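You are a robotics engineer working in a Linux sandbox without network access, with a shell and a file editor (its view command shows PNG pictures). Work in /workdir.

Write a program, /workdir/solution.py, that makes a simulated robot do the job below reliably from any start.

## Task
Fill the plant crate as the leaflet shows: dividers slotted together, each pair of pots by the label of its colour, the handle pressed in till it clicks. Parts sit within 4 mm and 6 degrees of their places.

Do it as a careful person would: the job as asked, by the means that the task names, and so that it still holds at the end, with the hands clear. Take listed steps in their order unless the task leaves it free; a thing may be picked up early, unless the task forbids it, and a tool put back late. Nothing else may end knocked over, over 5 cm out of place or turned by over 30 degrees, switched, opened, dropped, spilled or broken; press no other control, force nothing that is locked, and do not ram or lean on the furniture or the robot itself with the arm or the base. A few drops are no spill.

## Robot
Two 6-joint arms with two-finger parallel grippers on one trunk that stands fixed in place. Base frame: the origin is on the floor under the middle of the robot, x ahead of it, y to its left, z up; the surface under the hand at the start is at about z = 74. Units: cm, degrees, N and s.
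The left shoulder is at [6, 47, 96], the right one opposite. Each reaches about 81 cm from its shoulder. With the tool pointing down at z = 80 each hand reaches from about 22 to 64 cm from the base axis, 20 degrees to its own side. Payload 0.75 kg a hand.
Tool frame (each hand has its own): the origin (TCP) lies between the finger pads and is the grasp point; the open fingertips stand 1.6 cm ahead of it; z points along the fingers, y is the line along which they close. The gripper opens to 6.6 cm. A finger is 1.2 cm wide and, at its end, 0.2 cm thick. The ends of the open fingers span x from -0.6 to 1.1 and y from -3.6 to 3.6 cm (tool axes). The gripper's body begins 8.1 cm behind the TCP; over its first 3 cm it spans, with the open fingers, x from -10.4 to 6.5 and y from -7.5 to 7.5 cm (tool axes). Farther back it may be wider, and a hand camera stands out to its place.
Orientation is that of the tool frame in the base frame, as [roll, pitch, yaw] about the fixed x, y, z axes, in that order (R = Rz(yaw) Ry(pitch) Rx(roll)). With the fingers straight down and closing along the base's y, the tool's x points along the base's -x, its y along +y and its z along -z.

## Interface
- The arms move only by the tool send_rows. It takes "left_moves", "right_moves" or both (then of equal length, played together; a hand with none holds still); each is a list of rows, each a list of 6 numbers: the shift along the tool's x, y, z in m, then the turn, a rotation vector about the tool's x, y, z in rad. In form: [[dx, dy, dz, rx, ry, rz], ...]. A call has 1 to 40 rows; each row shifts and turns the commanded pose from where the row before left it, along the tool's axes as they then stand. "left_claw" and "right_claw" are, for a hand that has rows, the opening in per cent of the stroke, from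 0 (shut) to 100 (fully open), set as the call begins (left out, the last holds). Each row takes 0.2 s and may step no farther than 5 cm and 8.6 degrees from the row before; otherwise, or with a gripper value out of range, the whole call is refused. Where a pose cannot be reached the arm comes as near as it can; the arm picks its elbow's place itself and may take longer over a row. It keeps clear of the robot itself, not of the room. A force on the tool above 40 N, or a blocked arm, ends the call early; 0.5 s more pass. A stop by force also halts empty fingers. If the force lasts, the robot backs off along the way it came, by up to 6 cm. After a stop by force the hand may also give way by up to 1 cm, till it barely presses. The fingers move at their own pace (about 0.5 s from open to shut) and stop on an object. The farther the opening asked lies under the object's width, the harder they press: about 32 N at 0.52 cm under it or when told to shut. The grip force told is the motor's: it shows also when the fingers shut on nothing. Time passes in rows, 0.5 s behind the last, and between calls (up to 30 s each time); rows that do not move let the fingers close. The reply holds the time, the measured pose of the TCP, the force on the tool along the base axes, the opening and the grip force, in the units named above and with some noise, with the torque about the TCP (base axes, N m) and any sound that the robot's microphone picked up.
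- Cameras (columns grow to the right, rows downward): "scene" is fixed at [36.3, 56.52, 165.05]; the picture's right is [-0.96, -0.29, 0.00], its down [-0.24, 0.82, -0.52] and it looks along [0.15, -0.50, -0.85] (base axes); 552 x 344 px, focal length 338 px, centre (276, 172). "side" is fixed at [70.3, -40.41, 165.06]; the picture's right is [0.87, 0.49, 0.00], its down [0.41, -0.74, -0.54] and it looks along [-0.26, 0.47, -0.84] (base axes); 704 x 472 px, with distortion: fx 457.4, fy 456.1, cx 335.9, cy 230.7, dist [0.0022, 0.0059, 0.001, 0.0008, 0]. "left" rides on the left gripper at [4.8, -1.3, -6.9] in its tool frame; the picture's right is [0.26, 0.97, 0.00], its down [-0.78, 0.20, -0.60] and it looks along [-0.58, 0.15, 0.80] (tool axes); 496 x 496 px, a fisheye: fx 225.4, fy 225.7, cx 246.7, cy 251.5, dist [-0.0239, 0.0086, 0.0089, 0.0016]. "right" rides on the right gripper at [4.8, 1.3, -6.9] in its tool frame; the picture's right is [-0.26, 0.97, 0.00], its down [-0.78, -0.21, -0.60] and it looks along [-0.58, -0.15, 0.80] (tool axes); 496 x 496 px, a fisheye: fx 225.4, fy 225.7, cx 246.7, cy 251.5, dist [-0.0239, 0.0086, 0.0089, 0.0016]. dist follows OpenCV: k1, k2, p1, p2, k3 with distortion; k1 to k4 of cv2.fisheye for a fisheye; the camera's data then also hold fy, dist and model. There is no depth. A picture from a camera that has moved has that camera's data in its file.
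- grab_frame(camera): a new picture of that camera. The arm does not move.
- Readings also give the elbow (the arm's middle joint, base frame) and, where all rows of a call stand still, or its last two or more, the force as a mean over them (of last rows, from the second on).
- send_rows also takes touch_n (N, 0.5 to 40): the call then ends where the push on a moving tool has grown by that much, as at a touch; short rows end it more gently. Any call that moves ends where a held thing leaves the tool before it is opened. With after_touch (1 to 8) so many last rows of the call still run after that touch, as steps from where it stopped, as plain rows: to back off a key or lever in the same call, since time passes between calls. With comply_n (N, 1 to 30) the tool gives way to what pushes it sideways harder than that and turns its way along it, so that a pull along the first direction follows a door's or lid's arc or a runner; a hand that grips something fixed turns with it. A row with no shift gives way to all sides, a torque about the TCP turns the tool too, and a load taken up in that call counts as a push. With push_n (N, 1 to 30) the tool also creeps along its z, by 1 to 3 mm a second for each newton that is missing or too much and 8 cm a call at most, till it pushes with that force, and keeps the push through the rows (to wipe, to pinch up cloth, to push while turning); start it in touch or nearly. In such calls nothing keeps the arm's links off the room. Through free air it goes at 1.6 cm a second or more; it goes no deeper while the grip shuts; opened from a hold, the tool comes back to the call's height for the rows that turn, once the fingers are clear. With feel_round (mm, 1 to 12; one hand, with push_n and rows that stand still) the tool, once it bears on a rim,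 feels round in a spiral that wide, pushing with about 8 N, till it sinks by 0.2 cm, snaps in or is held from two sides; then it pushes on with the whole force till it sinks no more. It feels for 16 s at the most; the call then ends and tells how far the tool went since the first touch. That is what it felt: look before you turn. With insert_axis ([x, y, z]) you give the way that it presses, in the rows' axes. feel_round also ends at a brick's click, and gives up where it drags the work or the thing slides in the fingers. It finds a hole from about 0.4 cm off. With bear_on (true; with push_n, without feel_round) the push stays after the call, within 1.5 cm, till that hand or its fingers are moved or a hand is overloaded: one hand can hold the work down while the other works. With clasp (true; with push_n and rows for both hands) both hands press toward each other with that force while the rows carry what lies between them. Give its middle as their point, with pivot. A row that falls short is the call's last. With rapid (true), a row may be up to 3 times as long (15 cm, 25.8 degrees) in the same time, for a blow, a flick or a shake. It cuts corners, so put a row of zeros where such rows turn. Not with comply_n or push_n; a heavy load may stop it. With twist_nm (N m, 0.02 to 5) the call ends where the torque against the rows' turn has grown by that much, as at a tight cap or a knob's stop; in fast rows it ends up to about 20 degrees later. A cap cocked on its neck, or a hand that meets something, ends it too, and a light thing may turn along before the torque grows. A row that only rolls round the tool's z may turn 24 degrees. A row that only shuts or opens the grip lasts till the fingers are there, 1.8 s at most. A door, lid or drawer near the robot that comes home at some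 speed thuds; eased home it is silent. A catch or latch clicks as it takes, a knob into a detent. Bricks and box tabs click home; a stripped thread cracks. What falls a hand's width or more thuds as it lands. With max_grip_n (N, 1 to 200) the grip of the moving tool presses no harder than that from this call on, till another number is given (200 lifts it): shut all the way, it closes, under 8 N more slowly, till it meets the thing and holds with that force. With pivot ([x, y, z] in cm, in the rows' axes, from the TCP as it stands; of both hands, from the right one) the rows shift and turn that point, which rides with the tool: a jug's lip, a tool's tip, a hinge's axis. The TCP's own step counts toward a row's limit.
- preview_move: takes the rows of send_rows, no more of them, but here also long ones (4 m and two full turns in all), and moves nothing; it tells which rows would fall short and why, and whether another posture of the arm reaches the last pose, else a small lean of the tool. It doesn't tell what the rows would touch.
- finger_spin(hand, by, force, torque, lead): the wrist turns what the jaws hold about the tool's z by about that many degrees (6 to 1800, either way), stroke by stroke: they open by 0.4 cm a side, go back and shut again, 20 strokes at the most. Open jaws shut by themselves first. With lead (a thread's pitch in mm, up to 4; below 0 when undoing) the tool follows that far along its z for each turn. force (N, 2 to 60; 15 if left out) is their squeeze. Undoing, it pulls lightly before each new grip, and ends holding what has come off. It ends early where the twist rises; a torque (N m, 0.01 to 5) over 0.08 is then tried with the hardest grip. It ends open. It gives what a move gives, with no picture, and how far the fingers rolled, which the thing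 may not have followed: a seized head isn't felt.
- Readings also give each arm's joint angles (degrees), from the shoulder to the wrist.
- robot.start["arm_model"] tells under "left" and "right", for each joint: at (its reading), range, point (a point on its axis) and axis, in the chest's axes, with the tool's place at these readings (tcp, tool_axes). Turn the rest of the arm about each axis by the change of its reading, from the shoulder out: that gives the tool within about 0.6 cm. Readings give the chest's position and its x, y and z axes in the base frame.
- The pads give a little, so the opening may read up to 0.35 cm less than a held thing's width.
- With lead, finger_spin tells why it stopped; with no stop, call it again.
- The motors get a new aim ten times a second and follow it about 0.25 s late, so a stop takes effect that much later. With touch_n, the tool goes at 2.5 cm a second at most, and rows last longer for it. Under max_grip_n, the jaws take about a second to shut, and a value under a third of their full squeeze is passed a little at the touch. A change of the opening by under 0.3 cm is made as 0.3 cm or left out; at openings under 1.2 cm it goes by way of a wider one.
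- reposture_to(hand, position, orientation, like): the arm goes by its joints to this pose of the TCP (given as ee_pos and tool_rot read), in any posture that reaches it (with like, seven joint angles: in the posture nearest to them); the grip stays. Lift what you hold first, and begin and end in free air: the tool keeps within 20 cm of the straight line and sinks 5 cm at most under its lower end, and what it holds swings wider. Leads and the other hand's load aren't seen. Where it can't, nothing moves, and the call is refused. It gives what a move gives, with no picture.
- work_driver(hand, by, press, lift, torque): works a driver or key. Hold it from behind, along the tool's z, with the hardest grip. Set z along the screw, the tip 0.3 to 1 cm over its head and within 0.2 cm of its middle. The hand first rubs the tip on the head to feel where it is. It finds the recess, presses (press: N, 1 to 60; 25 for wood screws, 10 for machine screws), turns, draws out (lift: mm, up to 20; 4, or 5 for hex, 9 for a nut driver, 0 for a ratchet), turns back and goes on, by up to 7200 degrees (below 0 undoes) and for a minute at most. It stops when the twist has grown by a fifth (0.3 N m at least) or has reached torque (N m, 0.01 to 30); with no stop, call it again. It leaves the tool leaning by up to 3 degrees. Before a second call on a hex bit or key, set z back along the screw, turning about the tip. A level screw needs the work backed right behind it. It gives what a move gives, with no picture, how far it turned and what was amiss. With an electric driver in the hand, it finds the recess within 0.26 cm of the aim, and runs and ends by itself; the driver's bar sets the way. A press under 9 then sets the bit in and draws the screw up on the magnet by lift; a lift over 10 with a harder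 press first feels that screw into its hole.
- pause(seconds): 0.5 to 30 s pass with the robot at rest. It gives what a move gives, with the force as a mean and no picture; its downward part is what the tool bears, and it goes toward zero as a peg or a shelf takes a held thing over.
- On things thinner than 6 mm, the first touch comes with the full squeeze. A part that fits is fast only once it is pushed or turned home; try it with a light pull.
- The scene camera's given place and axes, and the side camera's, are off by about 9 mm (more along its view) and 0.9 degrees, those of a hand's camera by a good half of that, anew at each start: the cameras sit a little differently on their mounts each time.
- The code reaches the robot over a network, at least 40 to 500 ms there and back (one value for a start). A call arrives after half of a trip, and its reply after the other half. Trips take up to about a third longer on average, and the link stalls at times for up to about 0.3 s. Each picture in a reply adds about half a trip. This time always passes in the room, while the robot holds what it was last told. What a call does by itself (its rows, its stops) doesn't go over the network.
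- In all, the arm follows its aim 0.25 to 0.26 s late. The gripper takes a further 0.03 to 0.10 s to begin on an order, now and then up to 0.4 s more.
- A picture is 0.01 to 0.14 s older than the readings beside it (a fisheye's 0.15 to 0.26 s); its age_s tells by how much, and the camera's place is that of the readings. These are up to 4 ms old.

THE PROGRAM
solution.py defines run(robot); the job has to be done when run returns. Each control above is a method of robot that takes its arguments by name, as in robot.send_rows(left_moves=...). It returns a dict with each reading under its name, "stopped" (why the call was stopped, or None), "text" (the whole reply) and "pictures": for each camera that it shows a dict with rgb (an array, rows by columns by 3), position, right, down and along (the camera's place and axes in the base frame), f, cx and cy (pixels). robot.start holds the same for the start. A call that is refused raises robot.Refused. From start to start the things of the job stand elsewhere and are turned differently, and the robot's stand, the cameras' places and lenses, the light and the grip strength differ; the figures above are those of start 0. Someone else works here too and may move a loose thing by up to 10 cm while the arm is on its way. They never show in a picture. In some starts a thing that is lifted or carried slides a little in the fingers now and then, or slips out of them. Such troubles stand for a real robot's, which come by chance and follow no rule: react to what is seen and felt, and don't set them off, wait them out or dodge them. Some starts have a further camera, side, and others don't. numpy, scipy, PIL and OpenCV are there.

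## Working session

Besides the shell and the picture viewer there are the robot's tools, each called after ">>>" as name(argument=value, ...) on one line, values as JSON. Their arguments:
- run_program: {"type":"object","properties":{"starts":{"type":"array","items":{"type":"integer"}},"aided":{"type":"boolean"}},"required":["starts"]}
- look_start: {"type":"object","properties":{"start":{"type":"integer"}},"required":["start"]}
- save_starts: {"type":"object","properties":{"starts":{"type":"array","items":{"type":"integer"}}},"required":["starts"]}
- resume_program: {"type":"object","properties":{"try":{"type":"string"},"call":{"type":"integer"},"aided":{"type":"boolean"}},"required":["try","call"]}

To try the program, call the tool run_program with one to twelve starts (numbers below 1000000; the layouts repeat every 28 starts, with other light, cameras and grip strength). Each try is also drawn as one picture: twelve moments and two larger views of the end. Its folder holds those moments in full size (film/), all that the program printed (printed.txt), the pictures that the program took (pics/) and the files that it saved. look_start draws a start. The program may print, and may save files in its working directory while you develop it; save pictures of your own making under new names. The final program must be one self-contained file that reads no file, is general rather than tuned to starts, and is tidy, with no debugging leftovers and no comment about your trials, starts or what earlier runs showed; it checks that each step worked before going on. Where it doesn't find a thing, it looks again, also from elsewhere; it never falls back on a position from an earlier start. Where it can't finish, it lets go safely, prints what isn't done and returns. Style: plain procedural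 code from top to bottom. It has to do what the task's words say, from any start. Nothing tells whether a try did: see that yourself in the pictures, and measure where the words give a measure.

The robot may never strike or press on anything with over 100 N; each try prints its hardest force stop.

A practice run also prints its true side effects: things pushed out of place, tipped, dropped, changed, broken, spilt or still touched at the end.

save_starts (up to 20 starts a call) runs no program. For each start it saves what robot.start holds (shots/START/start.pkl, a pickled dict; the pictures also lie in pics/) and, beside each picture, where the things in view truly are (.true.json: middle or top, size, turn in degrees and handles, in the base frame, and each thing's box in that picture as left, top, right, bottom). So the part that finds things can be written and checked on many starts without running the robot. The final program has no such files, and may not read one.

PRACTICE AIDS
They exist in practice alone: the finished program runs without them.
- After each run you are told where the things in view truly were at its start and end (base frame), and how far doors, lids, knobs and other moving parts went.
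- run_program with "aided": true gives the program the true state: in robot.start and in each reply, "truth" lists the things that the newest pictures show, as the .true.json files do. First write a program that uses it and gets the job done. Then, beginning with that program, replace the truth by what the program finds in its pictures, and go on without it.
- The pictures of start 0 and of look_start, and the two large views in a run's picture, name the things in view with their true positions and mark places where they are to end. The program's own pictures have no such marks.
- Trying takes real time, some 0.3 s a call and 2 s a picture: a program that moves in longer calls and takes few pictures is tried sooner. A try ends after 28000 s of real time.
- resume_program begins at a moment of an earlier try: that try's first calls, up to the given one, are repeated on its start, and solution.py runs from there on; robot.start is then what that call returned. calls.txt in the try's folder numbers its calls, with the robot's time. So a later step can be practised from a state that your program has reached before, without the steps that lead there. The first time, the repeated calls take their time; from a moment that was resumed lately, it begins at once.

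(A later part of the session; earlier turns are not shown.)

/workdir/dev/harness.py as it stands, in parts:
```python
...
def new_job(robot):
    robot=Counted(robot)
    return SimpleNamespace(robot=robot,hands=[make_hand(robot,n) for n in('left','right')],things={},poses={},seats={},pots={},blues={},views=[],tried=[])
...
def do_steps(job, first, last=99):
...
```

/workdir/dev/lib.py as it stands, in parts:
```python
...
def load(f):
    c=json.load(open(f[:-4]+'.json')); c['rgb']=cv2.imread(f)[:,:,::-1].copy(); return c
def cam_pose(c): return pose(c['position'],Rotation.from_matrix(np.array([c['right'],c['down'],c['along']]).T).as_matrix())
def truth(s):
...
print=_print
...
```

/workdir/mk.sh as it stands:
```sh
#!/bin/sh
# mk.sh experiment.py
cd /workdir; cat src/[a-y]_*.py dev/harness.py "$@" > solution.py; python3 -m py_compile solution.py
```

>>> resume_program(try="059_start267", call=277)

```text
start 267: the program ran to its end; ended at 605 s after 54 calls; force stops 0; side effects: none; picture: runs/061_start267/film.png
truly, at the start (base frame, cm): short divider middle [39.5, 33.3, 76.8], turned -90.0 degrees; short divider middle [43.5, 33.3, 76.8], turned -90.0 degrees; long divider middle [47.5, 33.3, 76.8], turned -90.0 degrees; potted purple pup middle [48.3, -22.6, 78.3], turned 158.0 degrees; potted purple pup middle [29.2, -15.9, 78.3], turned -162.0 degrees; purple label middle [31.5, 25.8, 79.8], turned -90.0 degrees; potted green pup middle [35.8, -37.5, 78.3], turned 48.0 degrees; potted green pup middle [49.0, -30.8, 78.3], turned -52.0 degrees; green label middle [31.5, 40.8, 79.8], turned -90.0 degrees; potted yellow pup middle [28.5, -23.6, 78.3], turned -69.0 degrees; potted yellow pup middle [51.9, -14.1, 78.3], turned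 -153.0 degrees; yellow label middle [31.5, 33.3, 79.8], turned -90.0 degrees; crate handle middle [55.3, 33.3, 82.4], turned -90.0 degrees; blue potting board middle [42.5, 4.8, 76.1], turned -90.0 degrees; plant crate middle [47.0, 4.8, 77.1], turned -90.0 degrees
truly, at the end (base frame, cm): short divider middle [37.3, -0.4, 77.1], turned 0.0 degrees; short divider middle [37.3, 6.2, 77.1], turned 0.0 degrees; long divider middle [37.3, 2.8, 77.1], turned -90.0 degrees; potted purple pup middle [34.0, 9.5, 78.9], turned -75.0 degrees; potted purple pup middle [40.7, 9.5, 78.9], turned -156.0 degrees; purple label middle [31.5, 25.8, 79.8], turned -90.0 degrees; potted green pup middle [40.6, 2.8, 78.9], turned 6.0 degrees; potted green pup middle [34.0, 2.9, 78.9], turned -21.0 degrees; green label middle [31.5, 40.8, 79.8], turned -90.0 degrees; potted yellow pup middle [40.6, -3.6, 78.9], turned -64.0 degrees; potted yellow pup middle [33.9, -3.7, 78.9], turned -79.0 degrees; yellow label middle [31.5, 33.3, 79.8], turned -90.0 degrees; crate handle middle [55.3, 33.3, 82.4], turned -90.0 degrees; plant crate middle [37.3, 2.8, 77.1], turned -90.0 degrees; blue potting board middle [42.5, 4.8, 76.1], turned -90.0 degrees; crate leaflet middle [77.9, 4.6, 87.3], turned -109.0 degrees
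```

```bash
cd /workdir && grep -hE "TROUBLE|roll|seated|pots \[" runs/060_start261/log.txt runs/061_start267/log.txt | cut -c1-120; rm -rf src_v9; cp -r src src_v9; python3 dev/final.py && python3 -m py_compile solution.py && cp solution.py dev/final_062.py && grep -nE "trace|checkpoint|open\(|pickle|truth|print\(" solution.py; sed -n 1,25p solution.py
```

```text
pot 2 seated [-1.46 -1.67  0.08 -0.05  0.03  0.28]
pots [np.float64(1.5), np.float64(0.9), np.float64(1.5), np.float64(1.1), np.float64(1.5), np.float64(2.0)]
TROUBLE 283 the pot 3 is not where it was
pot 3 seated [-0.55 -0.28  0.09  0.    0.01  0.36]
pots [np.float64(1.2), np.float64(1.0), np.float64(0.8), np.float64(0.2), np.float64(0.9), np.float64(0.5)]
1964 lines
483:# The truth lies off the reading by a bias (joint offsets and a small rest), learnt from pictures.
1920:            print(f"Trying again: {trouble}.")
1955:            print(f"Stopped: {trouble}. Not done: {', '.join(what for what, *_ in steps[done:])}.")
1958:        print("The crate is filled and its handle has clicked home.")
1963:            print(f"The {hand.name} hand may not be clear: {trouble}.")
"""Fills the plant crate: dividers, pots, labels and handle.

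The arms are soft and their readings are off by several degrees, so every fine move is steered by the hand cameras:
models of the board, the crate and the parts are fitted to the edges in their pictures. The left hand fits the
dividers, labels and handle, the right hand the pots. Each step is checked, and done again where it has failed.
"""
from functools import lru_cache
from itertools import product
from types import SimpleNamespace

import numpy as np
import cv2
from scipy.optimize import linear_sum_assignment
from scipy.spatial import ConvexHull
from scipy.spatial.transform import Rotation
from scipy.ndimage import gaussian_filter1d

# ---------------------------------------------------------------- poses (4 x 4, cm)


def turn(x=0.0, y=0.0, z=0.0):
    """Rotation by degrees about the fixed x, y and z axes."""
    return Rotation.from_euler("xyz", [x, y, z], degrees=True).as_matrix()
```

>>> run_program(starts=[300,301,302,303,304,305,306,307,308,309])

```text
start 300: the program ran to its end; ended at 530 s after 309 calls; force stops 0; side effects: none; picture: runs/062_start300/film.png
truly, at the start (base frame, cm): short divider middle [44.5, 33.3, 76.8], turned -90.0 degrees; short divider middle [48.5, 33.3, 76.8], turned -90.0 degrees; long divider middle [52.5, 33.3, 76.8], turned -90.0 degrees; potted purple pup middle [51.5, -23.7, 78.3], turned -90.0 degrees; potted purple pup middle [39.1, -35.8, 78.3], turned -137.0 degrees; purple label middle [36.5, 25.8, 79.8], turned -90.0 degrees; potted green pup middle [32.0, -28.1, 78.3], turned -19.0 degrees; potted green pup middle [55.9, -29.5, 78.3], turned -93.0 degrees; green label middle [36.5, 40.8, 79.8], turned -90.0 degrees; potted yellow pup middle [34.4, 1.8, 78.3], turned 167.0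 degrees; potted yellow pup middle [47.4, -15.7, 78.3], turned 123.0 degrees; yellow label middle [36.5, 33.3, 79.8], turned -90.0 degrees; crate handle middle [60.3, 33.3, 82.4], turned -90.0 degrees; blue potting board middle [47.5, 4.8, 76.1], turned -90.0 degrees; plant crate middle [52.0, 4.8, 77.1], turned -90.0 degrees
truly, at the end (base frame, cm): short divider middle [38.5, -0.6, 77.1], turned 4.0 degrees; short divider middle [38.0, 6.0, 77.1], turned 5.0 degrees; long divider middle [38.3, 2.6, 77.1], turned -86.0 degrees; potted purple pup middle [34.5, 9.0, 78.9], turned -55.0 degrees; potted purple pup middle [41.0, 9.4, 78.9], turned -97.0 degrees; purple label middle [44.7, 9.7, 80.1], turned -86.0 degrees; potted green pup middle [35.0, 2.4, 78.9], turned 5.0 degrees; potted green pup middle [41.6, 2.8, 78.9], turned -57.0 degrees; green label middle [45.1, 3.2, 80.1], turned -86.0 degrees; potted yellow pup middle [35.5, -4.2, 78.9], turned 166.0 degrees; potted yellow pup middle [42.1, -3.6, 78.9], turned 135.0 degrees; yellow label middle [45.7, -3.3, 80.1], turned -86.0 degrees; crate handle middle [38.2, 2.7, 83.6], turned -86.0 degrees; plant crate middle [38.2, 2.7, 77.1], turned -86.0 degrees; blue potting board middle [47.5, 4.8, 76.1], turned -90.0 degrees
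The crate is filled and its handle has clicked home.

start 301: the program ran to its end; ended at 578 s after 325 calls; force stops 0; side effects: none; picture: runs/062_start301/film.png
truly, at the start (base frame, cm): short divider middle [39.5, 28.3, 76.8], turned -90.0 degrees; short divider middle [43.5, 28.3, 76.8], turned -90.0 degrees; long divider middle [47.5, 28.3, 76.8], turned -90.0 degrees; potted purple pup middle [47.2, -37.5, 78.3], turned -51.0 degrees; potted purple pup middle [28.7, -30.5, 78.3], turned 93.0 degrees; purple label middle [31.5, 20.8, 79.8], turned -90.0 degrees; potted green pup middle [28.6, -2.1, 78.3], turned -116.0 degrees; potted green pup middle [57.4, -31.8, 78.3], turned -50.0 degrees; green label middle [31.5, 35.8, 79.8], turned -90.0 degrees; potted yellow pup middle [39.4, -32.3, 78.3], turned -118.0 degrees; potted yellow pup middle [30.6, -9.4, 78.3], turned 113.0 degrees; yellow label middle [31.5, 28.3, 79.8], turned -90.0 degrees; crate handle middle [55.3, 28.3, 82.4], turned -90.0 degrees; blue potting board middle [42.5, -0.2, 76.1], turned -90.0 degrees; plant crate middle [47.0, -0.2, 77.1], turned -90.0 degrees
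truly, at the end (base frame, cm): short divider middle [37.0, -1.2, 77.1], turned 0.0 degrees; short divider middle [37.0, 5.4, 77.1], turned 0.0 degrees; long divider middle [36.9, 2.1, 77.1], turned -90.0 degrees; potted purple pup middle [33.6, 8.6, 78.9], turned -1.0 degrees; potted purple pup middle [40.3, 8.7, 78.9], turned 175.0 degrees; purple label middle [43.9, 8.7, 80.1], turned -90.0 degrees; potted green pup middle [33.7, 2.1, 78.9], turned -118.0 degrees; potted green pup middle [40.4, 2.1, 78.9], turned -11.0 degrees; green label middle [43.9, 2.1, 80.1], turned -90.0 degrees; potted yellow pup middle [33.6, -4.6, 78.9], turned -84.0 degrees; potted yellow pup middle [40.3, -4.6, 78.9], turned 108.0 degrees; yellow label middle [43.9, -4.5, 80.1], turned -90.0 degrees; crate handle middle [37.0, 2.1, 83.6], turned -90.0 degrees; plant crate middle [37.0, 2.1, 77.1], turned -90.0 degrees; blue potting board middle [42.5, -0.2, 76.1], turned -90.0 degrees; crate leaflet middle [76.0, -1.7, 87.3], turned -83.0 degrees
The crate is filled and its handle has clicked home.

start 302: the program ran to its end; ended at 639 s after 361 calls; force stops 0; side effects: none; picture: runs/062_start302/film.png
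truly, at the start (base frame, cm): short divider middle [49.5, 33.3, 76.8], turned -90.0 degrees; short divider middle [53.5, 33.3, 76.8], turned -90.0 degrees; long divider middle [57.5, 33.3, 76.8], turned -90.0 degrees; potted purple pup middle [65.3, -20.6, 78.3], turned -167.0 degrees; potted purple pup middle [61.3, -35.6, 78.3], turned -92.0 degrees; purple label middle [41.5, 25.8, 79.8], turned -90.0 degrees; potted green pup middle [50.4, -14.7, 78.3], turned 134.0 degrees; potted green pup middle [64.9, -28.5, 78.3], turned 49.0 degrees; green label middle [41.5, 40.8, 79.8], turned -90.0 degrees; potted yellow pup middle [42.8, -30.9, 78.3], turned -170.0 degrees; potted yellow pup middle [38.2, -22.7, 78.3], turned -28.0 degrees; yellow label middle [41.5, 33.3, 79.8], turned -90.0 degrees; crate handle middle [65.3, 33.3, 82.4], turned -90.0 degrees; blue potting board middle [52.5, 4.8, 76.1], turned -90.0 degrees; plant crate middle [57.0, 4.8, 77.1], turned -90.0 degrees
truly, at the end (base frame, cm): short divider middle [43.0, -0.5, 77.1], turned 12.0 degrees; short divider middle [41.6, 6.0, 77.1], turned 12.0 degrees; long divider middle [42.3, 2.8, 77.1], turned -78.0 degrees; potted purple pup middle [37.7, 8.6, 78.9], turned -130.0 degrees; potted purple pup middle [44.2, 10.0, 78.9], turned -47.0 degrees; purple label middle [47.6, 10.7, 80.1], turned -78.0 degrees; potted green pup middle [39.1, 2.0, 78.9], turned 154.0 degrees; potted green pup middle [45.5, 3.5, 78.9], turned 83.0 degrees; green label middle [49.1, 4.3, 80.1], turned -78.0 degrees; potted yellow pup middle [40.4, -4.3, 78.9], turned -138.0 degrees; potted yellow pup middle [46.9, -2.9, 78.9], turned -18.0 degrees; yellow label middle [50.6, -2.1, 80.1], turned -78.0 degrees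; crate handle middle [42.3, 2.8, 83.6], turned -77.0 degrees; plant crate middle [42.3, 2.8, 77.1], turned -78.0 degrees; blue potting board middle [52.4, 4.8, 76.1], turned -90.0 degrees
Trying again: the pot 5 slipped out of the fingers.
The crate is filled and its handle has clicked home.

start 303: the program ran to its end; ended at 548 s after 283 calls; force stops 1, the hardest at 40 N; side effects: crate pot on the floor; picture: runs/062_start303/film.png
truly, at the start (base frame, cm): short divider middle [39.5, 28.3, 76.8], turned -90.0 degrees; short divider middle [43.5, 28.3, 76.8], turned -90.0 degrees; long divider middle [47.5, 28.3, 76.8], turned -90.0 degrees; potted purple pup middle [47.8, -31.4, 78.3], turned 114.0 degrees; potted purple pup middle [34.5, -29.4, 78.3], turned -85.0 degrees; purple label middle [31.5, 20.8, 79.8], turned -90.0 degrees; potted green pup middle [29.0, -19.5, 78.3], turned -117.0 degrees; potted green pup middle [56.5, -33.3, 78.3], turned 122.0 degrees; green label middle [31.5, 35.8, 79.8], turned -90.0 degrees; potted yellow pup middle [30.9, -9.2, 78.3], turned 121.0 degrees; potted yellow pup middle [26.9, -37.8, 78.3], turned 94.0 degrees; yellow label middle [31.5, 28.3, 79.8], turned -90.0 degrees; crate handle middle [55.3, 28.3, 82.4], turned -90.0 degrees; blue potting board middle [42.5, -0.2, 76.1], turned -90.0 degrees; plant crate middle [47.0, -0.2, 77.1], turned -90.0 degrees
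truly, at the end (base frame, cm): short divider middle [40.2, 17.5, 77.1], turned 26.0 degrees; short divider middle [37.3, 23.5, 77.1], turned 26.0 degrees; long divider middle [38.8, 20.5, 77.1], turned -64.0 degrees; potted purple pup middle [59.8, 26.0, 2.2], turned -139.0 degrees; potted purple pup middle [36.1, 19.9, 79.0], turned -49.0 degrees; purple label middle [28.7, 31.6, 79.8], turned -90.0 degrees; potted green pup middle [26.6, -8.7, 78.3], turned -116.0 degrees; potted green pup middle [54.2, -22.3, 78.3], turned 123.0 degrees; green label middle [28.6, 46.6, 79.8], turned -90.0 degrees; potted yellow pup middle [41.3, 3.6, 78.3], turned 17.0 degrees; potted yellow pup middle [24.7, -27.0, 78.3], turned 95.0 degrees; yellow label middle [28.7, 39.1, 79.8], turned -90.0 degrees; crate handle middle [52.3, 39.3, 82.3], turned -90.0 degrees; plant crate middle [38.8, 20.4, 77.1], turned -64.0 degrees; blue potting board middle [39.9, 10.8, 76.1], turned -90.0 degrees
Trying again: the right hand has met something on its way.
Trying again: a pot doesn't go into its cell.
Trying again: a pot doesn't go into its cell.
Trying again: the pot 1 is not where it was.
Trying again: a pot doesn't go into its cell.
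Trying again: the pot 1 slipped out of the fingers.
Stopped: a pot doesn't go into its cell. Not done: purple pot, purple pot, green pot, green pot, yellow pot, yellow pot, centring the pots, yellow label, green label, purple label, handle, pressing the handle home.

start 304: the program ran to its end; ended at 479 s after 308 calls; force stops 0; side effects: none; picture: runs/062_start304/film.png
truly, at the start (base frame, cm): short divider middle [39.5, 28.3, 76.8], turned -90.0 degrees; short divider middle [43.5, 28.3, 76.8], turned -90.0 degrees; long divider middle [47.5, 28.3, 76.8], turned -90.0 degrees; potted purple pup middle [54.1, -32.4, 78.3], turned 84.0 degrees; potted purple pup middle [26.9, -5.2, 78.3], turned 81.0 degrees; purple label middle [31.5, 20.8, 79.8], turned -90.0 degrees; potted green pup middle [47.2, -20.1, 78.3], turned 47.0 degrees; potted green pup middle [44.9, -32.9, 78.3], turned -33.0 degrees; green label middle [31.5, 35.8, 79.8], turned -90.0 degrees; potted yellow pup middle [36.4, -22.8, 78.3], turned -172.0 degrees; potted yellow pup middle [31.2, -12.6, 78.3], turned 135.0 degrees; yellow label middle [31.5, 28.3, 79.8], turned -90.0 degrees; crate handle middle [55.3, 28.3, 82.4], turned -90.0 degrees; blue potting board middle [42.5, -0.2, 76.1], turned -90.0 degrees; plant crate middle [47.0, -0.2, 77.1], turned -90.0 degrees; crate leaflet middle [73.8, 1.5, 87.3], turned -93.0 degrees
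truly, at the end (base frame, cm): short divider middle [38.3, -1.4, 77.1], turned 5.0 degrees; short divider middle [37.8, 5.1, 77.1], turned 5.0 degrees; long divider middle [38.0, 1.9, 77.1], turned -85.0 degrees; potted purple pup middle [34.2, 8.2, 78.9], turned 130.0 degrees; potted purple pup middle [40.7, 8.7, 78.9], turned 76.0 degrees; purple label middle [44.4, 9.1, 80.1], turned -85.0 degrees; potted green pup middle [41.3, 2.2, 78.9], turned 69.0 degrees; potted green pup middle [34.8, 1.6, 78.9], turned 1.0 degrees; green label middle [45.0, 2.4, 80.1], turned -85.0 degrees; potted yellow pup middle [35.3, -4.9, 78.9], turned -155.0 degrees; potted yellow pup middle [41.8, -4.4, 78.9], turned 131.0 degrees; yellow label middle [45.5, -4.1, 80.1], turned -85.0 degrees; crate handle middle [38.1, 1.8, 83.6], turned -85.0 degrees; plant crate middle [38.1, 1.8, 77.1], turned -85.0 degrees; blue potting board middle [42.5, -0.2, 76.1], turned -90.0 degrees; crate leaflet middle [73.8, 1.5, 87.3], turned -93.0 degrees
Trying again: the pot 2 is not where it was.
The crate is filled and its handle has clicked home.

start 305: the program ran to its end; ended at 501 s after 309 calls; force stops 0; side effects: none; picture: runs/062_start305/film.png
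truly, at the start (base frame, cm): short divider middle [44.5, 23.3, 76.8], turned -90.0 degrees; short divider middle [48.5, 23.3, 76.8], turned -90.0 degrees; long divider middle [52.5, 23.3, 76.8], turned -90.0 degrees; potted purple pup middle [56.7, -34.6, 78.3], turned 13.0 degrees; potted purple pup middle [40.3, -47.9, 78.3], turned -75.0 degrees; purple label middle [36.5, 15.8, 79.8], turned -90.0 degrees; potted green pup middle [31.8, -40.8, 78.3], turned -40.0 degrees; potted green pup middle [59.8, -43.1, 78.3], turned 123.0 degrees; green label middle [36.5, 30.8, 79.8], turned -90.0 degrees; potted yellow pup middle [46.8, -46.8, 78.3], turned 174.0 degrees; potted yellow pup middle [55.5, -23.9, 78.3], turned 51.0 degrees; yellow label middle [36.5, 23.3, 79.8], turned -90.0 degrees; crate handle middle [60.3, 23.3, 82.4], turned -90.0 degrees; blue potting board middle [47.5, -5.2, 76.1], turned -90.0 degrees; plant crate middle [52.0, -5.2, 77.1], turned -90.0 degrees
truly, at the end (base frame, cm): short divider middle [43.0, -1.6, 77.1], turned 12.0 degrees; short divider middle [41.6, 4.9, 77.1], turned 12.0 degrees; long divider middle [42.4, 1.6, 77.1], turned -78.0 degrees; potted purple pup middle [44.2, 8.8, 78.9], turned 55.0 degrees; potted purple pup middle [37.5, 7.4, 78.9], turned -13.0 degrees; purple label middle [47.7, 9.6, 80.1], turned -78.0 degrees; potted green pup middle [45.6, 2.5, 78.9], turned 74.0 degrees; potted green pup middle [39.0, 1.2, 78.9], turned 174.0 degrees; green label middle [49.1, 3.1, 80.1], turned -78.0 degrees; potted yellow pup middle [46.9, -4.1, 78.9], turned -139.0 degrees; potted yellow pup middle [40.7, -5.5, 78.9], turned 76.0 degrees; yellow label middle [50.5, -3.3, 80.1], turned -78.0 degrees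; crate handle middle [42.3, 1.7, 83.6], turned -78.0 degrees; plant crate middle [42.3, 1.7, 77.1], turned -78.0 degrees; blue potting board middle [47.5, -5.2, 76.1], turned -90.0 degrees
Trying again: a pot stands off the middle of its cell.
The crate is filled and its handle has clicked home.

start 306: the program ran to its end; ended at 544 s after 345 calls; force stops 0; side effects: none; picture: runs/062_start306/film.png
truly, at the start (base frame, cm): short divider middle [44.5, 33.3, 76.8], turned -90.0 degrees; short divider middle [48.5, 33.3, 76.8], turned -90.0 degrees; long divider middle [52.5, 33.3, 76.8], turned -90.0 degrees; potted purple pup middle [54.7, -23.3, 78.3], turned -176.0 degrees; potted purple pup middle [45.7, -41.1, 76.2], turned 178.0 degrees; purple label middle [36.5, 25.8, 79.8], turned -90.0 degrees; potted green pup middle [37.0, 1.3, 78.3], turned 110.0 degrees; potted green pup middle [53.7, -32.2, 78.3], turned -94.0 degrees; green label middle [36.5, 40.8, 79.8], turned -90.0 degrees; potted yellow pup middle [34.6, -32.2, 78.3], turned -71.0 degrees; potted yellow pup middle [34.5, -19.3, 78.3], turned -12.0 degrees; yellow label middle [36.5, 33.3, 79.8], turned -90.0 degrees; crate handle middle [60.3, 33.3, 82.4], turned -90.0 degrees; blue potting board middle [47.5, 4.8, 76.1], turned -90.0 degrees; plant crate middle [52.0, 4.8, 77.1], turned -90.0 degrees
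truly, at the end (base frame, cm): short divider middle [38.4, -1.3, 77.1], turned 4.0 degrees; short divider middle [38.0, 5.3, 77.1], turned 4.0 degrees; long divider middle [38.1, 2.0, 77.1], turned -87.0 degrees; potted purple pup middle [41.0, 8.8, 78.9], turned -144.0 degrees; potted purple pup middle [34.4, 8.5, 78.9], turned 55.0 degrees; purple label middle [44.7, 9.0, 80.1], turned -87.0 degrees; potted green pup middle [34.8, 1.7, 78.9], turned 126.0 degrees; potted green pup middle [41.3, 2.2, 78.9], turned -58.0 degrees; green label middle [45.1, 2.4, 80.1], turned -87.0 degrees; potted yellow pup middle [41.9, -4.2, 78.9], turned -48.0 degrees; potted yellow pup middle [35.3, -4.7, 78.9], turned 0.0 degrees; yellow label middle [45.5, -4.1, 80.1], turned -87.0 degrees; crate handle middle [38.2, 2.0, 83.6], turned -86.0 degrees; plant crate middle [38.2, 2.0, 77.1], turned -86.0 degrees; blue potting board middle [47.5, 4.8, 76.1], turned -90.0 degrees
Trying again: the pot 5 is not where it was.
Trying again: a pot stands off the middle of its cell.
The crate is filled and its handle has clicked home.

start 307: the program ran to its end; ended at 492 s after 318 calls; force stops 0; side effects: none; picture: runs/062_start307/film.png
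truly, at the start (base frame, cm): short divider middle [44.5, 33.3, 76.8], turned -90.0 degrees; short divider middle [48.5, 33.3, 76.8], turned -90.0 degrees; long divider middle [52.5, 33.3, 76.8], turned -90.0 degrees; potted purple pup middle [60.7, -30.2, 78.3], turned -97.0 degrees; potted purple pup middle [47.6, -34.3, 78.3], turned -88.0 degrees; purple label middle [36.5, 25.8, 79.8], turned -90.0 degrees; potted green pup middle [39.3, -5.0, 78.3], turned 47.0 degrees; potted green pup middle [59.8, -22.4, 78.3], turned -83.0 degrees; green label middle [36.5, 40.8, 79.8], turned -90.0 degrees; potted yellow pup middle [32.6, -33.7, 78.3], turned 28.0 degrees; potted yellow pup middle [43.0, -23.6, 78.3], turned 73.0 degrees; yellow label middle [36.5, 33.3, 79.8], turned -90.0 degrees; crate handle middle [60.3, 33.3, 82.4], turned -90.0 degrees; blue potting board middle [47.5, 4.8, 76.1], turned -90.0 degrees; plant crate middle [52.0, 4.8, 77.1], turned -90.0 degrees
truly, at the end (base frame, cm): short divider middle [38.1, -0.5, 77.1], turned 4.0 degrees; short divider middle [37.7, 6.1, 77.1], turned 4.0 degrees; long divider middle [37.9, 2.7, 77.1], turned -86.0 degrees; potted purple pup middle [40.9, 9.6, 78.9], turned -56.0 degrees; potted purple pup middle [34.1, 9.0, 78.9], turned -41.0 degrees; purple label middle [44.4, 9.9, 80.1], turned -86.0 degrees; potted green pup middle [41.2, 2.9, 78.9], turned 49.0 degrees; potted green pup middle [34.7, 2.5, 78.9], turned -48.0 degrees; green label middle [44.9, 3.3, 80.1], turned -86.0 degrees; potted yellow pup middle [35.3, -4.0, 78.9], turned 58.0 degrees; potted yellow pup middle [41.7, -3.7, 78.9], turned 92.0 degrees; yellow label middle [45.3, -3.3, 80.1], turned -85.0 degrees; crate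 handle middle [37.9, 2.8, 83.6], turned -86.0 degrees; plant crate middle [37.9, 2.8, 77.1], turned -86.0 degrees; blue potting board middle [47.5, 4.8, 76.1], turned -90.0 degrees
The crate is filled and its handle has clicked home.

start 308: the program ran to its end; ended at 546 s after 322 calls; force stops 0; side effects: none; picture: runs/062_start308/film.png
truly, at the start (base frame, cm): short divider middle [44.5, 33.3, 76.8], turned -90.0 degrees; short divider middle [48.5, 33.3, 76.8], turned -90.0 degrees; long divider middle [52.5, 33.3, 76.8], turned -90.0 degrees; potted purple pup middle [58.3, -21.3, 78.3], turned 169.0 degrees; potted purple pup middle [38.8, -33.4, 78.3], turned -112.0 degrees; purple label middle [36.5, 25.8, 79.8], turned -90.0 degrees; potted green pup middle [35.6, 2.8, 78.3], turned 161.0 degrees; potted green pup middle [52.1, -30.1, 78.3], turned -109.0 degrees; green label middle [36.5, 40.8, 79.8], turned -90.0 degrees; potted yellow pup middle [34.3, -11.2, 78.3], turned -84.0 degrees; potted yellow pup middle [48.0, -14.1, 78.3], turned 111.0 degrees; yellow label middle [36.5, 33.3, 79.8], turned -90.0 degrees; crate handle middle [60.3, 33.3, 82.4], turned -90.0 degrees; blue potting board middle [47.5, 4.8, 76.1], turned -90.0 degrees; plant crate middle [52.0, 4.8, 77.1], turned -90.0 degrees
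truly, at the end (base frame, cm): short divider middle [38.0, -0.3, 77.1], turned 0.0 degrees; short divider middle [38.0, 6.3, 77.1], turned 0.0 degrees; long divider middle [37.9, 2.9, 77.1], turned -90.0 degrees; potted purple pup middle [34.7, 9.6, 78.9], turned -153.0 degrees; potted purple pup middle [41.4, 9.8, 78.9], turned -77.0 degrees; purple label middle [45.0, 9.6, 80.1], turned -90.0 degrees; potted green pup middle [34.8, 3.2, 78.9], turned 160.0 degrees; potted green pup middle [41.3, 3.0, 78.9], turned -74.0 degrees; green label middle [44.9, 3.1, 80.1], turned -90.0 degrees; potted yellow pup middle [34.7, -3.6, 78.9], turned -79.0 degrees; potted yellow pup middle [41.3, -3.4, 78.9], turned 124.0 degrees; yellow label middle [44.9, -3.6, 80.1], turned -90.0 degrees; crate handle middle [38.0, 3.0, 83.6], turned -90.0 degrees; plant crate middle [38.0, 3.0, 77.1], turned -90.0 degrees; blue potting board middle [47.5, 4.8, 76.1], turned -90.0 degrees
The crate is filled and its handle has clicked home.

start 309: the program ran to its end; ended at 524 s after 291 calls; force stops 0; side effects: none; picture: runs/062_start309/film.png
truly, at the start (base frame, cm): short divider middle [39.5, 23.3, 76.8], turned -90.0 degrees; short divider middle [43.5, 23.3, 76.8], turned -90.0 degrees; long divider middle [47.5, 23.3, 76.8], turned -90.0 degrees; potted purple pup middle [53.9, -30.8, 78.3], turned 114.0 degrees; potted purple pup middle [38.1, -38.3, 78.3], turned -124.0 degrees; purple label middle [31.5, 15.8, 79.8], turned -90.0 degrees; potted green pup middle [33.8, -31.6, 78.3], turned 90.0 degrees; potted green pup middle [46.1, -35.6, 78.3], turned -158.0 degrees; green label middle [31.5, 30.8, 79.8], turned -90.0 degrees;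 potted yellow pup middle [27.8, -17.0, 78.3], turned -141.0 degrees; potted yellow pup middle [27.7, -26.1, 78.3], turned -11.0 degrees; yellow label middle [31.5, 23.3, 79.8], turned -90.0 degrees; crate handle middle [55.3, 23.3, 82.4], turned -90.0 degrees; plant crate middle [47.0, -5.2, 77.1], turned -90.0 degrees; blue potting board middle [42.5, -5.2, 76.1], turned -90.0 degrees
truly, at the end (base frame, cm): short divider middle [35.8, -1.7, 77.1], turned 0.0 degrees; short divider middle [35.8, 4.9, 77.1], turned 0.0 degrees; long divider middle [35.8, 1.6, 77.1], turned -91.0 degrees; potted purple pup middle [32.5, 8.1, 78.9], turned 162.0 degrees; potted purple pup middle [39.0, 8.1, 78.9], turned -79.0 degrees; purple label middle [42.8, 8.2, 80.1], turned -90.0 degrees; potted green pup middle [39.0, 1.5, 78.9], turned 118.0 degrees; potted green pup middle [32.5, 1.6, 78.9], turned -110.0 degrees; green label middle [42.8, 1.5, 80.1], turned -91.0 degrees; potted yellow pup middle [32.6, -5.0, 78.9], turned -137.0 degrees; potted yellow pup middle [38.9, -5.2, 78.9], turned -2.0 degrees; yellow label middle [42.7, -5.1, 80.1], turned -91.0 degrees; crate handle middle [35.8, 1.6, 83.6], turned -91.0 degrees; plant crate middle [35.8, 1.6, 77.1], turned -90.0 degrees; blue potting board middle [42.5, -5.2, 76.1], turned -90.0 degrees; crate leaflet middle [73.9, -9.9, 87.3], turned -93.0 degrees
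The crate is filled and its handle has clicked home.
```

```bash
cd /workdir && cmp solution.py dev/final_062.py && ls runs/062_start303 && ls runs/062_start303/pics | wc -l && ls runs/062_start303/film; cat runs/062_start303/printed.txt; awk '{printf "%s:%s%s ", $1,$2,substr($4,1,1)} NF>4{printf "[%s] ", $0}' runs/062_start303/calls.txt | cut -c1-3500
```

```text
calls.txt
film
film.png
pics
printed.txt
solution.py
214
00_0s.png
01_25s.png
02_53s.png
03_76s.png
04_114s.png
05_150s.png
06_182s.png
07_232s.png
08_300s.png
09_374s.png
10_467s.png
11_548s.png
Trying again: the right hand has met something on its way.
Trying again: a pot doesn't go into its cell.
Trying again: a pot doesn't go into its cell.
Trying again: the pot 1 is not where it was.
Trying again: a pot doesn't go into its cell.
Trying again: the pot 1 slipped out of the fingers.
Stopped: a pot doesn't go into its cell. Not done: purple pot, purple pot, green pot, green pot, yellow pot, yellow pot, centring the pots, yellow label, green label, purple label, handle, pressing the handle home.
1:4.3s 2:4.5g 3:6.3s 4:6.6g 5:9.6s 6:9.9g 7:11.4s 8:11.7g 9:12.7g 10:13.2g 11:17.3s 12:20.1s 13:20.4g 14:25.2s 15:25.5g 16:28.4s 17:31.2s 18:31.5g 19:34.9s 20:35.1g 21:38.6s 22:38.9g 23:41.5s 24:42.9s 25:45.5s 26:45.9g 27:48.8s 28:52.9s 29:53.2g 30:53.6g 31:56.7s 32:58.1s 33:61.5s 34:62.9s 35:65.5s 36:65.8g 37:66.3g 38:71.3s 39:71.6g 40:74.5s 41:76.3s 42:76.6g 43:79.1s 44:81.1s 45:87.3s 46:87.6g 47:88.1g 48:91.0s 49:91.3g 50:91.8g 51:97.5s 52:97.8g 53:98.2g 54:101.5s 55:101.8g 56:102.3g 57:104.1s 58:106.8s 59:107.0g 60:107.5g 61:114.0s 62:114.3g 63:117.3s 64:118.7s 65:119.0g 66:121.4s 67:123.7s 68:129.9s 69:130.2g 70:130.7g 71:133.6s 72:133.9g 73:134.3g 74:140.3s 75:140.6g 76:141.0g 77:144.4s 78:144.7g 79:145.2g 80:147.1s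 81:149.7s 82:150.1g 83:150.5g 84:157.1s 85:157.4g 86:160.6s 87:162.1s 88:162.4g 89:164.9s 90:167.1s 91:172.0s 92:172.3g 93:172.8g 94:175.8s 95:176.1g 96:176.5g 97:182.2s 98:182.5g 99:183.0g 100:186.4s 101:186.7g 102:187.1g 103:189.1s 104:191.9s 105:192.2g 106:192.6g 107:196.5s 108:199.7s 109:200.0g 110:203.0s 111:205.8s 112:206.0g 113:207.7s 114:208.0g 115:209.8s 116:219.3s 117:222.1s 118:225.2s 119:227.3s 120:227.6g 121:232.0s 122:234.0s 123:234.3g 124:236.8s 125:238.2s 126:240.9s 127:243.5s 128:243.8g 129:251.0s 130:251.3g 131:254.3s 132:256.1s 133:258.3s 134:258.7g 135:264.2s 136:264.6g 137:267.9s 138:268.2g 139:270.8s 140:272.2s 141:275.1s 142:282.0s 143:282.3g 144:286.1s 145:286.4g 146:289.1s 147:289.4g 148:292.8s 149:295.4s 150:295.6g 151:300.4s 152:300.7g 153:303.2s 154:304.9s 155:306.7s 156:308.5s 157:308.8g 158:311.1s 159:313.0s 160:314.6s 161:316.2s 162:316.5g 163:318.4s 164:320.2s 165:321.9s 166:323.5s 167:323.8g 168:326.9s 169:327.2g 170:330.6s 171:330.9g 172:333.4s 173:334.9s 174:337.6s 175:341.0s 176:341.3g 177:350.0s 178:350.3g 179:353.7s 180:355.9s 181:356.2g 182:363.2s 183:363.5g 184:366.9s 185:367.1g 186:369.7s 187:371.1s 188:373.7s 189:377.5s 190:377.8g 191:382.0s 192:383.8s 193:384.1g 194:387.3s 195:390.0s 196:390.3g 197:394.5s 198:394.8g 199:397.6s 200:399.5s 201:401.3s 202:403.1s 203:403.4g 204:405.7s 205:407.7s 206:409.5s 207:411.3s 208:411.6g 209:413.7s 210:415.6s 211:417.1s 212:419.1s 213:419.5g 214:422.6s 215:422.9g 216:426.3s 217:426.6g 218:429.1s 219:430.6s 220:433.2s 221:436.7s 222:437.0g 223:441.6s 224:441.8g 225:443.6s 226:443.9g 227:452.3s 228:454.2s 229:454.4g 230:457.9s 231:460.5s 232:460.8g 233:466.7s 234:467.1g 235:470.0s 236:471.8s 237:473.4s 238:475.1s 239:475.4g 240:477.5s 241:479.3s 242:481.1s 243:482.9s 244:483.3g 245:485.4s 246:487.1s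 247:488.8s 248:490.6s 249:490.8g 250:493.8s 251:494.1g 252:497.3s 253:500.8s 254:501.1g 255:504.4s 256:504.7g 257:506.1s 258:509.2s 259:511.4s 260:514.2s 261:514.5g 262:516.6s 263:516.9g 264:520.7s 265:522.4s 266:524.1s 267:525.4s 268:525.7g 269:528.0s 270:529.1s 271:530.6s 272:531.8s 273:532.1g 274:533.9s 275:535.1s 276:536.1s 277:537.2s 278:537.5g 279:540.0s 280:541.4s 281:542.8s 282:545.7s 283:548.3s 
```

View /workdir/runs/062_start303/film.png

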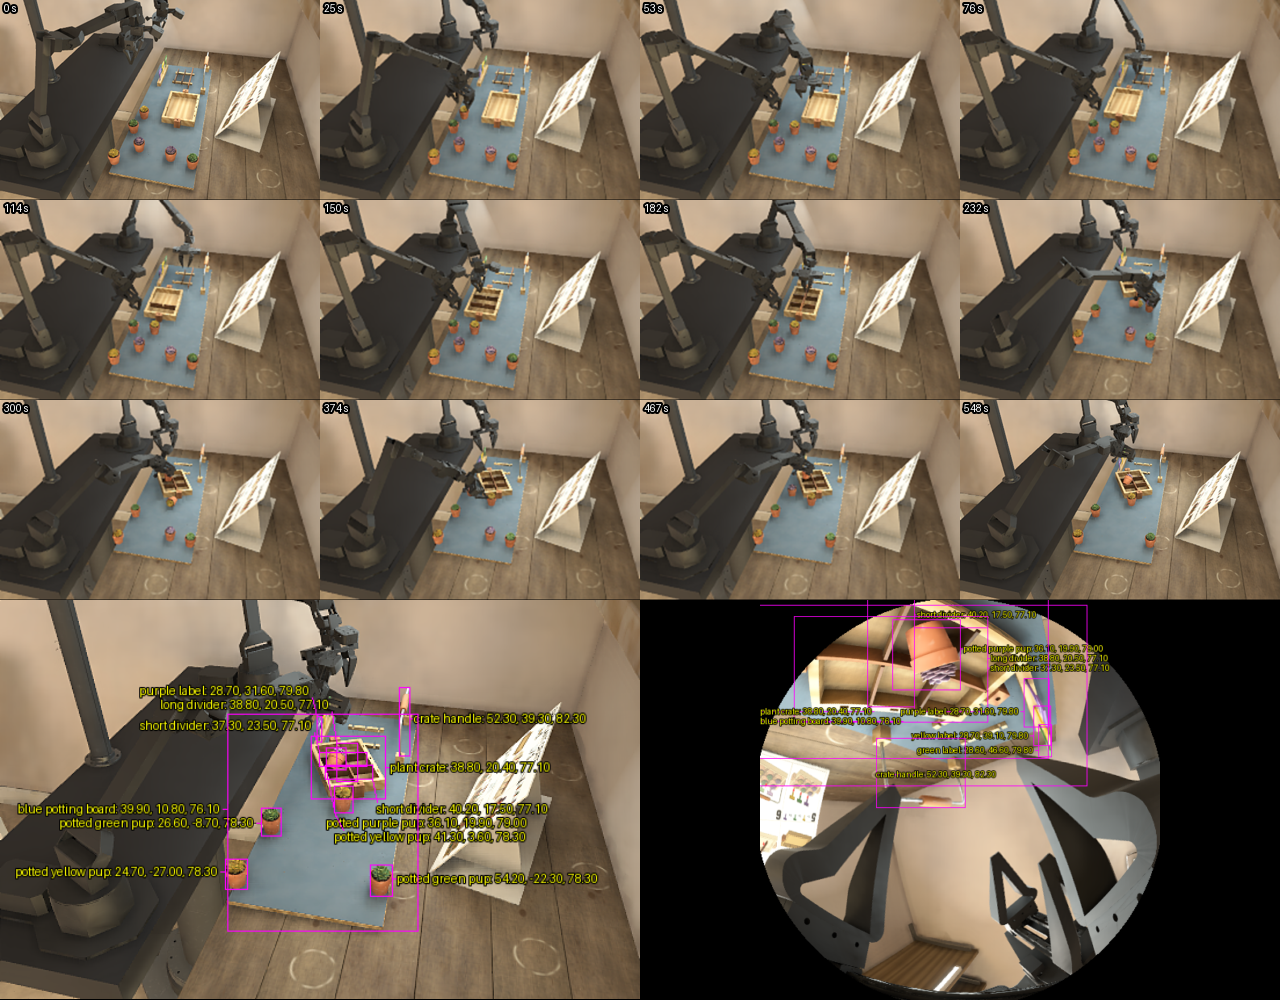

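```bash
cd /workdir && ls runs/062_start303/pics | grep png | sed -n 44,62p | tr '\n' ' '; sed -n 107,121p runs/062_start303/calls.txt; cd dev; python3 - <<'EOF'
from lib import *
fs=sorted(glob.glob('/workdir/runs/062_start303/pics/*right.png'))
ims=[]
for f in fs:
    k=int(os.path.basename(f)[:3]); c=load(f)
    print(os.path.basename(f),np.round(c['position'],1),np.round(c['along'],2),np.round(c['right'],2),c.get('age_s')) if 20<=fs.index(f)<=30 else 0
EOF
```

```text
103_right.png 105_left.png 109_left.png 114_left.png 115_right.png 117_left.png 118_right.png 121_left.png 122_right.png 124_left.png 125_right.png 129_left.png 130_right.png 133_right.png 137_right.png 139_right.png 146_right.png 150_right.png 155_right.png 107 196.5 s send_rows
108 199.7 s send_rows
109 200.0 s grab_frame
110 203.0 s send_rows
111 205.8 s send_rows
112 206.0 s grab_frame
113 207.7 s send_rows
114 208.0 s grab_frame
115 209.8 s send_rows
116 219.3 s send_rows
117 222.1 s send_rows
118 225.2 s send_rows
119 227.3 s send_rows
120 227.6 s grab_frame
121 232.0 s send_rows
098_right.png [ 22.9 -21.5  93.8] [ 0.7   0.57 -0.43] [-0.57  0.81  0.16] 0.206
103_right.png [ 22.9 -21.5  93.8] [ 0.7   0.57 -0.43] [-0.57  0.81  0.16] 0.195
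115_right.png [ 22.9 -21.5  93.8] [ 0.7   0.58 -0.43] [-0.57  0.81  0.16] 0.183
118_right.png [ 22.9 -21.5  93.8] [ 0.7   0.58 -0.43] [-0.57  0.81  0.16] 0.18
122_right.png [ 22.9 -21.5  93.8] [ 0.7   0.58 -0.43] [-0.57  0.81  0.16] 0.195
125_right.png [ 22.9 -21.5  93.8] [ 0.7   0.58 -0.43] [-0.57  0.81  0.16] 0.206
130_right.png [ 22.8 -21.5  93.8] [ 0.7   0.58 -0.43] [-0.57  0.81  0.16] 0.192
133_right.png [ 26.  -32.8  88.2] [ 0.84  0.35 -0.41] [-0.32  0.94  0.14] 0.196
137_right.png [ 27.  -31.6  84.2] [ 0.83  0.36 -0.43] [-0.33  0.93  0.16] 0.199
139_right.png [ 27.1 -31.5  84.9] [ 0.84  0.35 -0.42] [-0.32  0.94  0.15] 0.184
146_right.png [47.8 -2.1 92.9] [ 0.74  0.54 -0.41] [-0.53  0.84  0.15] 0.19
```

```bash
cd /workdir && cat > dev/xx.py <<'EOF'

def run(robot):
    do_steps(new_job(robot),0,7)
EOF
./mk.sh dev/xx.py; grep -h "out of reach" runs/0[3-5]*/log.txt | sed -E 's/KEY [0-9]+ //; s/[0-9.]+/N/g' | sort | uniq -c | sort -rn | head -12 | cut -c1-220
```

```text
    467   left hand out of reach, approached as far as the arm can row N (row N: joint N at its end (N is at the shoulder); short by N cm and N degrees)
     24   right hand out of reach, approached as far as the arm can row N (row N: the arm would meet the robot's body; short by N cm and N degrees)
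     14   right hand out of reach, approached as far as the arm can row N (row N: joint N at its end (N is at the shoulder); short by N cm and N degrees)
      5   right hand out of reach, approached as far as the arm can row N (row N: the arm is stretched; short by N cm and N degrees)
```

>>> run_program(starts=[303])

```text
start 303: the program ran to its end; ended at 317 s after 173 calls; force stops 0; side effects: none; picture: runs/063_start303/film.png
truly, at the start (base frame, cm): short divider middle [39.5, 28.3, 76.8], turned -90.0 degrees; short divider middle [43.5, 28.3, 76.8], turned -90.0 degrees; long divider middle [47.5, 28.3, 76.8], turned -90.0 degrees; potted purple pup middle [47.8, -31.4, 78.3], turned 114.0 degrees; potted purple pup middle [34.5, -29.4, 78.3], turned -85.0 degrees; purple label middle [31.5, 20.8, 79.8], turned -90.0 degrees; potted green pup middle [29.0, -19.5, 78.3], turned -117.0 degrees; potted green pup middle [56.5, -33.3, 78.3], turned 122.0 degrees; green label middle [31.5, 35.8, 79.8], turned -90.0 degrees; potted yellow pup middle [30.9, -9.2, 78.3], turned 121.0 degrees; potted yellow pup middle [26.9, -37.8, 78.3], turned 94.0 degrees; yellow label middle [31.5, 28.3, 79.8], turned -90.0 degrees; crate handle middle [55.3, 28.3, 82.4], turned -90.0 degrees; blue potting board middle [42.5, -0.2, 76.1], turned -90.0 degrees; plant crate middle [47.0, -0.2, 77.1], turned -90.0 degrees
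truly, at the end (base frame, cm): short divider middle [37.3, -1.3, 77.1], turned -1.0 degrees; short divider middle [37.4, 5.3, 77.1], turned -1.0 degrees; long divider middle [37.3, 2.1, 77.1], turned -91.0 degrees; potted purple pup middle [47.8, -31.4, 78.3], turned 114.0 degrees; potted purple pup middle [31.6, -23.6, 78.3], turned -42.0 degrees; purple label middle [31.5, 20.8, 79.8], turned -90.0 degrees; potted green pup middle [29.1, -17.9, 78.3], turned -124.0 degrees; potted green pup middle [56.5, -33.3, 78.3], turned 122.0 degrees; green label middle [31.5, 35.8, 79.8], turned -90.0 degrees; potted yellow pup middle [38.1, -18.2, 78.3], turned 107.0 degrees; potted yellow pup middle [26.9, -37.8, 78.3], turned 94.0 degrees; yellow label middle [31.5, 28.3, 79.8], turned -90.0 degrees; crate handle middle [55.3, 28.3, 82.4], turned -90.0 degrees; plant crate middle [37.4, 2.0, 77.1], turned -91.0 degrees; blue potting board middle [42.5, -0.2, 76.1], turned -90.0 degrees
Stopped, as the fingers missed the pot 2. Not done: purple pot, purple pot, green pot, green pot, yellow pot, yellow pot, centring the pots, yellow label, green label, purple label, handle, pressing the handle home.
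```

```bash
cd /workdir && cp dev/final_062.py solution.py; d=$(ls -d runs/*_start303 | tail -1); echo $d; sed -n '/STEP 5/,$p' $d/log.txt | cut -c1-200 | head -30
```

```text
runs/063_start303
STEP 5 long divider checkpoint 113
  look 116 r:board 59/59 r:pot 70/75
  KEY 117 right hand out of reach, approached as far as the arm can row 4 (row 4: the arm can't take that pose from this posture; short by 0.6 cm and 1.0 degrees)
  KEY 118 right hand out of reach, approached as far as the arm can row 1 (row 1: the arm can't take that pose from this posture; short by 0.7 cm and 1.0 degrees)
  KEY 119 right hand out of reach, approached as far as the arm can row 1 (row 1: the arm can't take that pose from this posture; short by 0.7 cm and 1.0 degrees)
   grasp miss [ 2.61 24.37  5.84  6.15 -0.19  2.84]
TROUBLE 122 the fingers missed the pot 2
checkpoint 122
Trying again: the fingers missed the pot 2.
  look 124 r:board 59/60 r:pot 62/73
   grasp miss [-10.16  14.32   0.84   3.16   2.93   2.29]
TROUBLE 130 the fingers missed the pot 2
checkpoint 130
Trying again: the fingers missed the pot 2.
   ASTRAY right [-1.48  4.14  0.14  1.56 -0.28  1.03] True
  look 133 r:board 58/58 r:pot 62/71
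  look 135 r:board 63/63 r:pot 67/75
   grasp miss [-5.91 24.6   5.63  6.48  0.79  2.74]
TROUBLE 141 the fingers missed the pot 2
checkpoint 141
Trying again: the fingers missed the pot 2.
  look 143 r:board 62/62 r:pot 28/72
TROUBLE 143 the pot 2 is not where it was
checkpoint 143
Trying again: the pot 2 is not where it was.
  look 145 r:board 78/78 r:crate 23/23
  pot? [ -9. -27.] 0.67 0.92 [ -8.98 -26.8    2.2 ] 0.3 1.0
pot 2 [ -8.98 -26.8    0.  ] 1.0 [81.  0.  0.]
  look 147 r:board 64/64 r:crate 9/9 r:pot 69/75
   grasp miss [-15.85  20.04   0.97   5.45   3.54   3.42]
```

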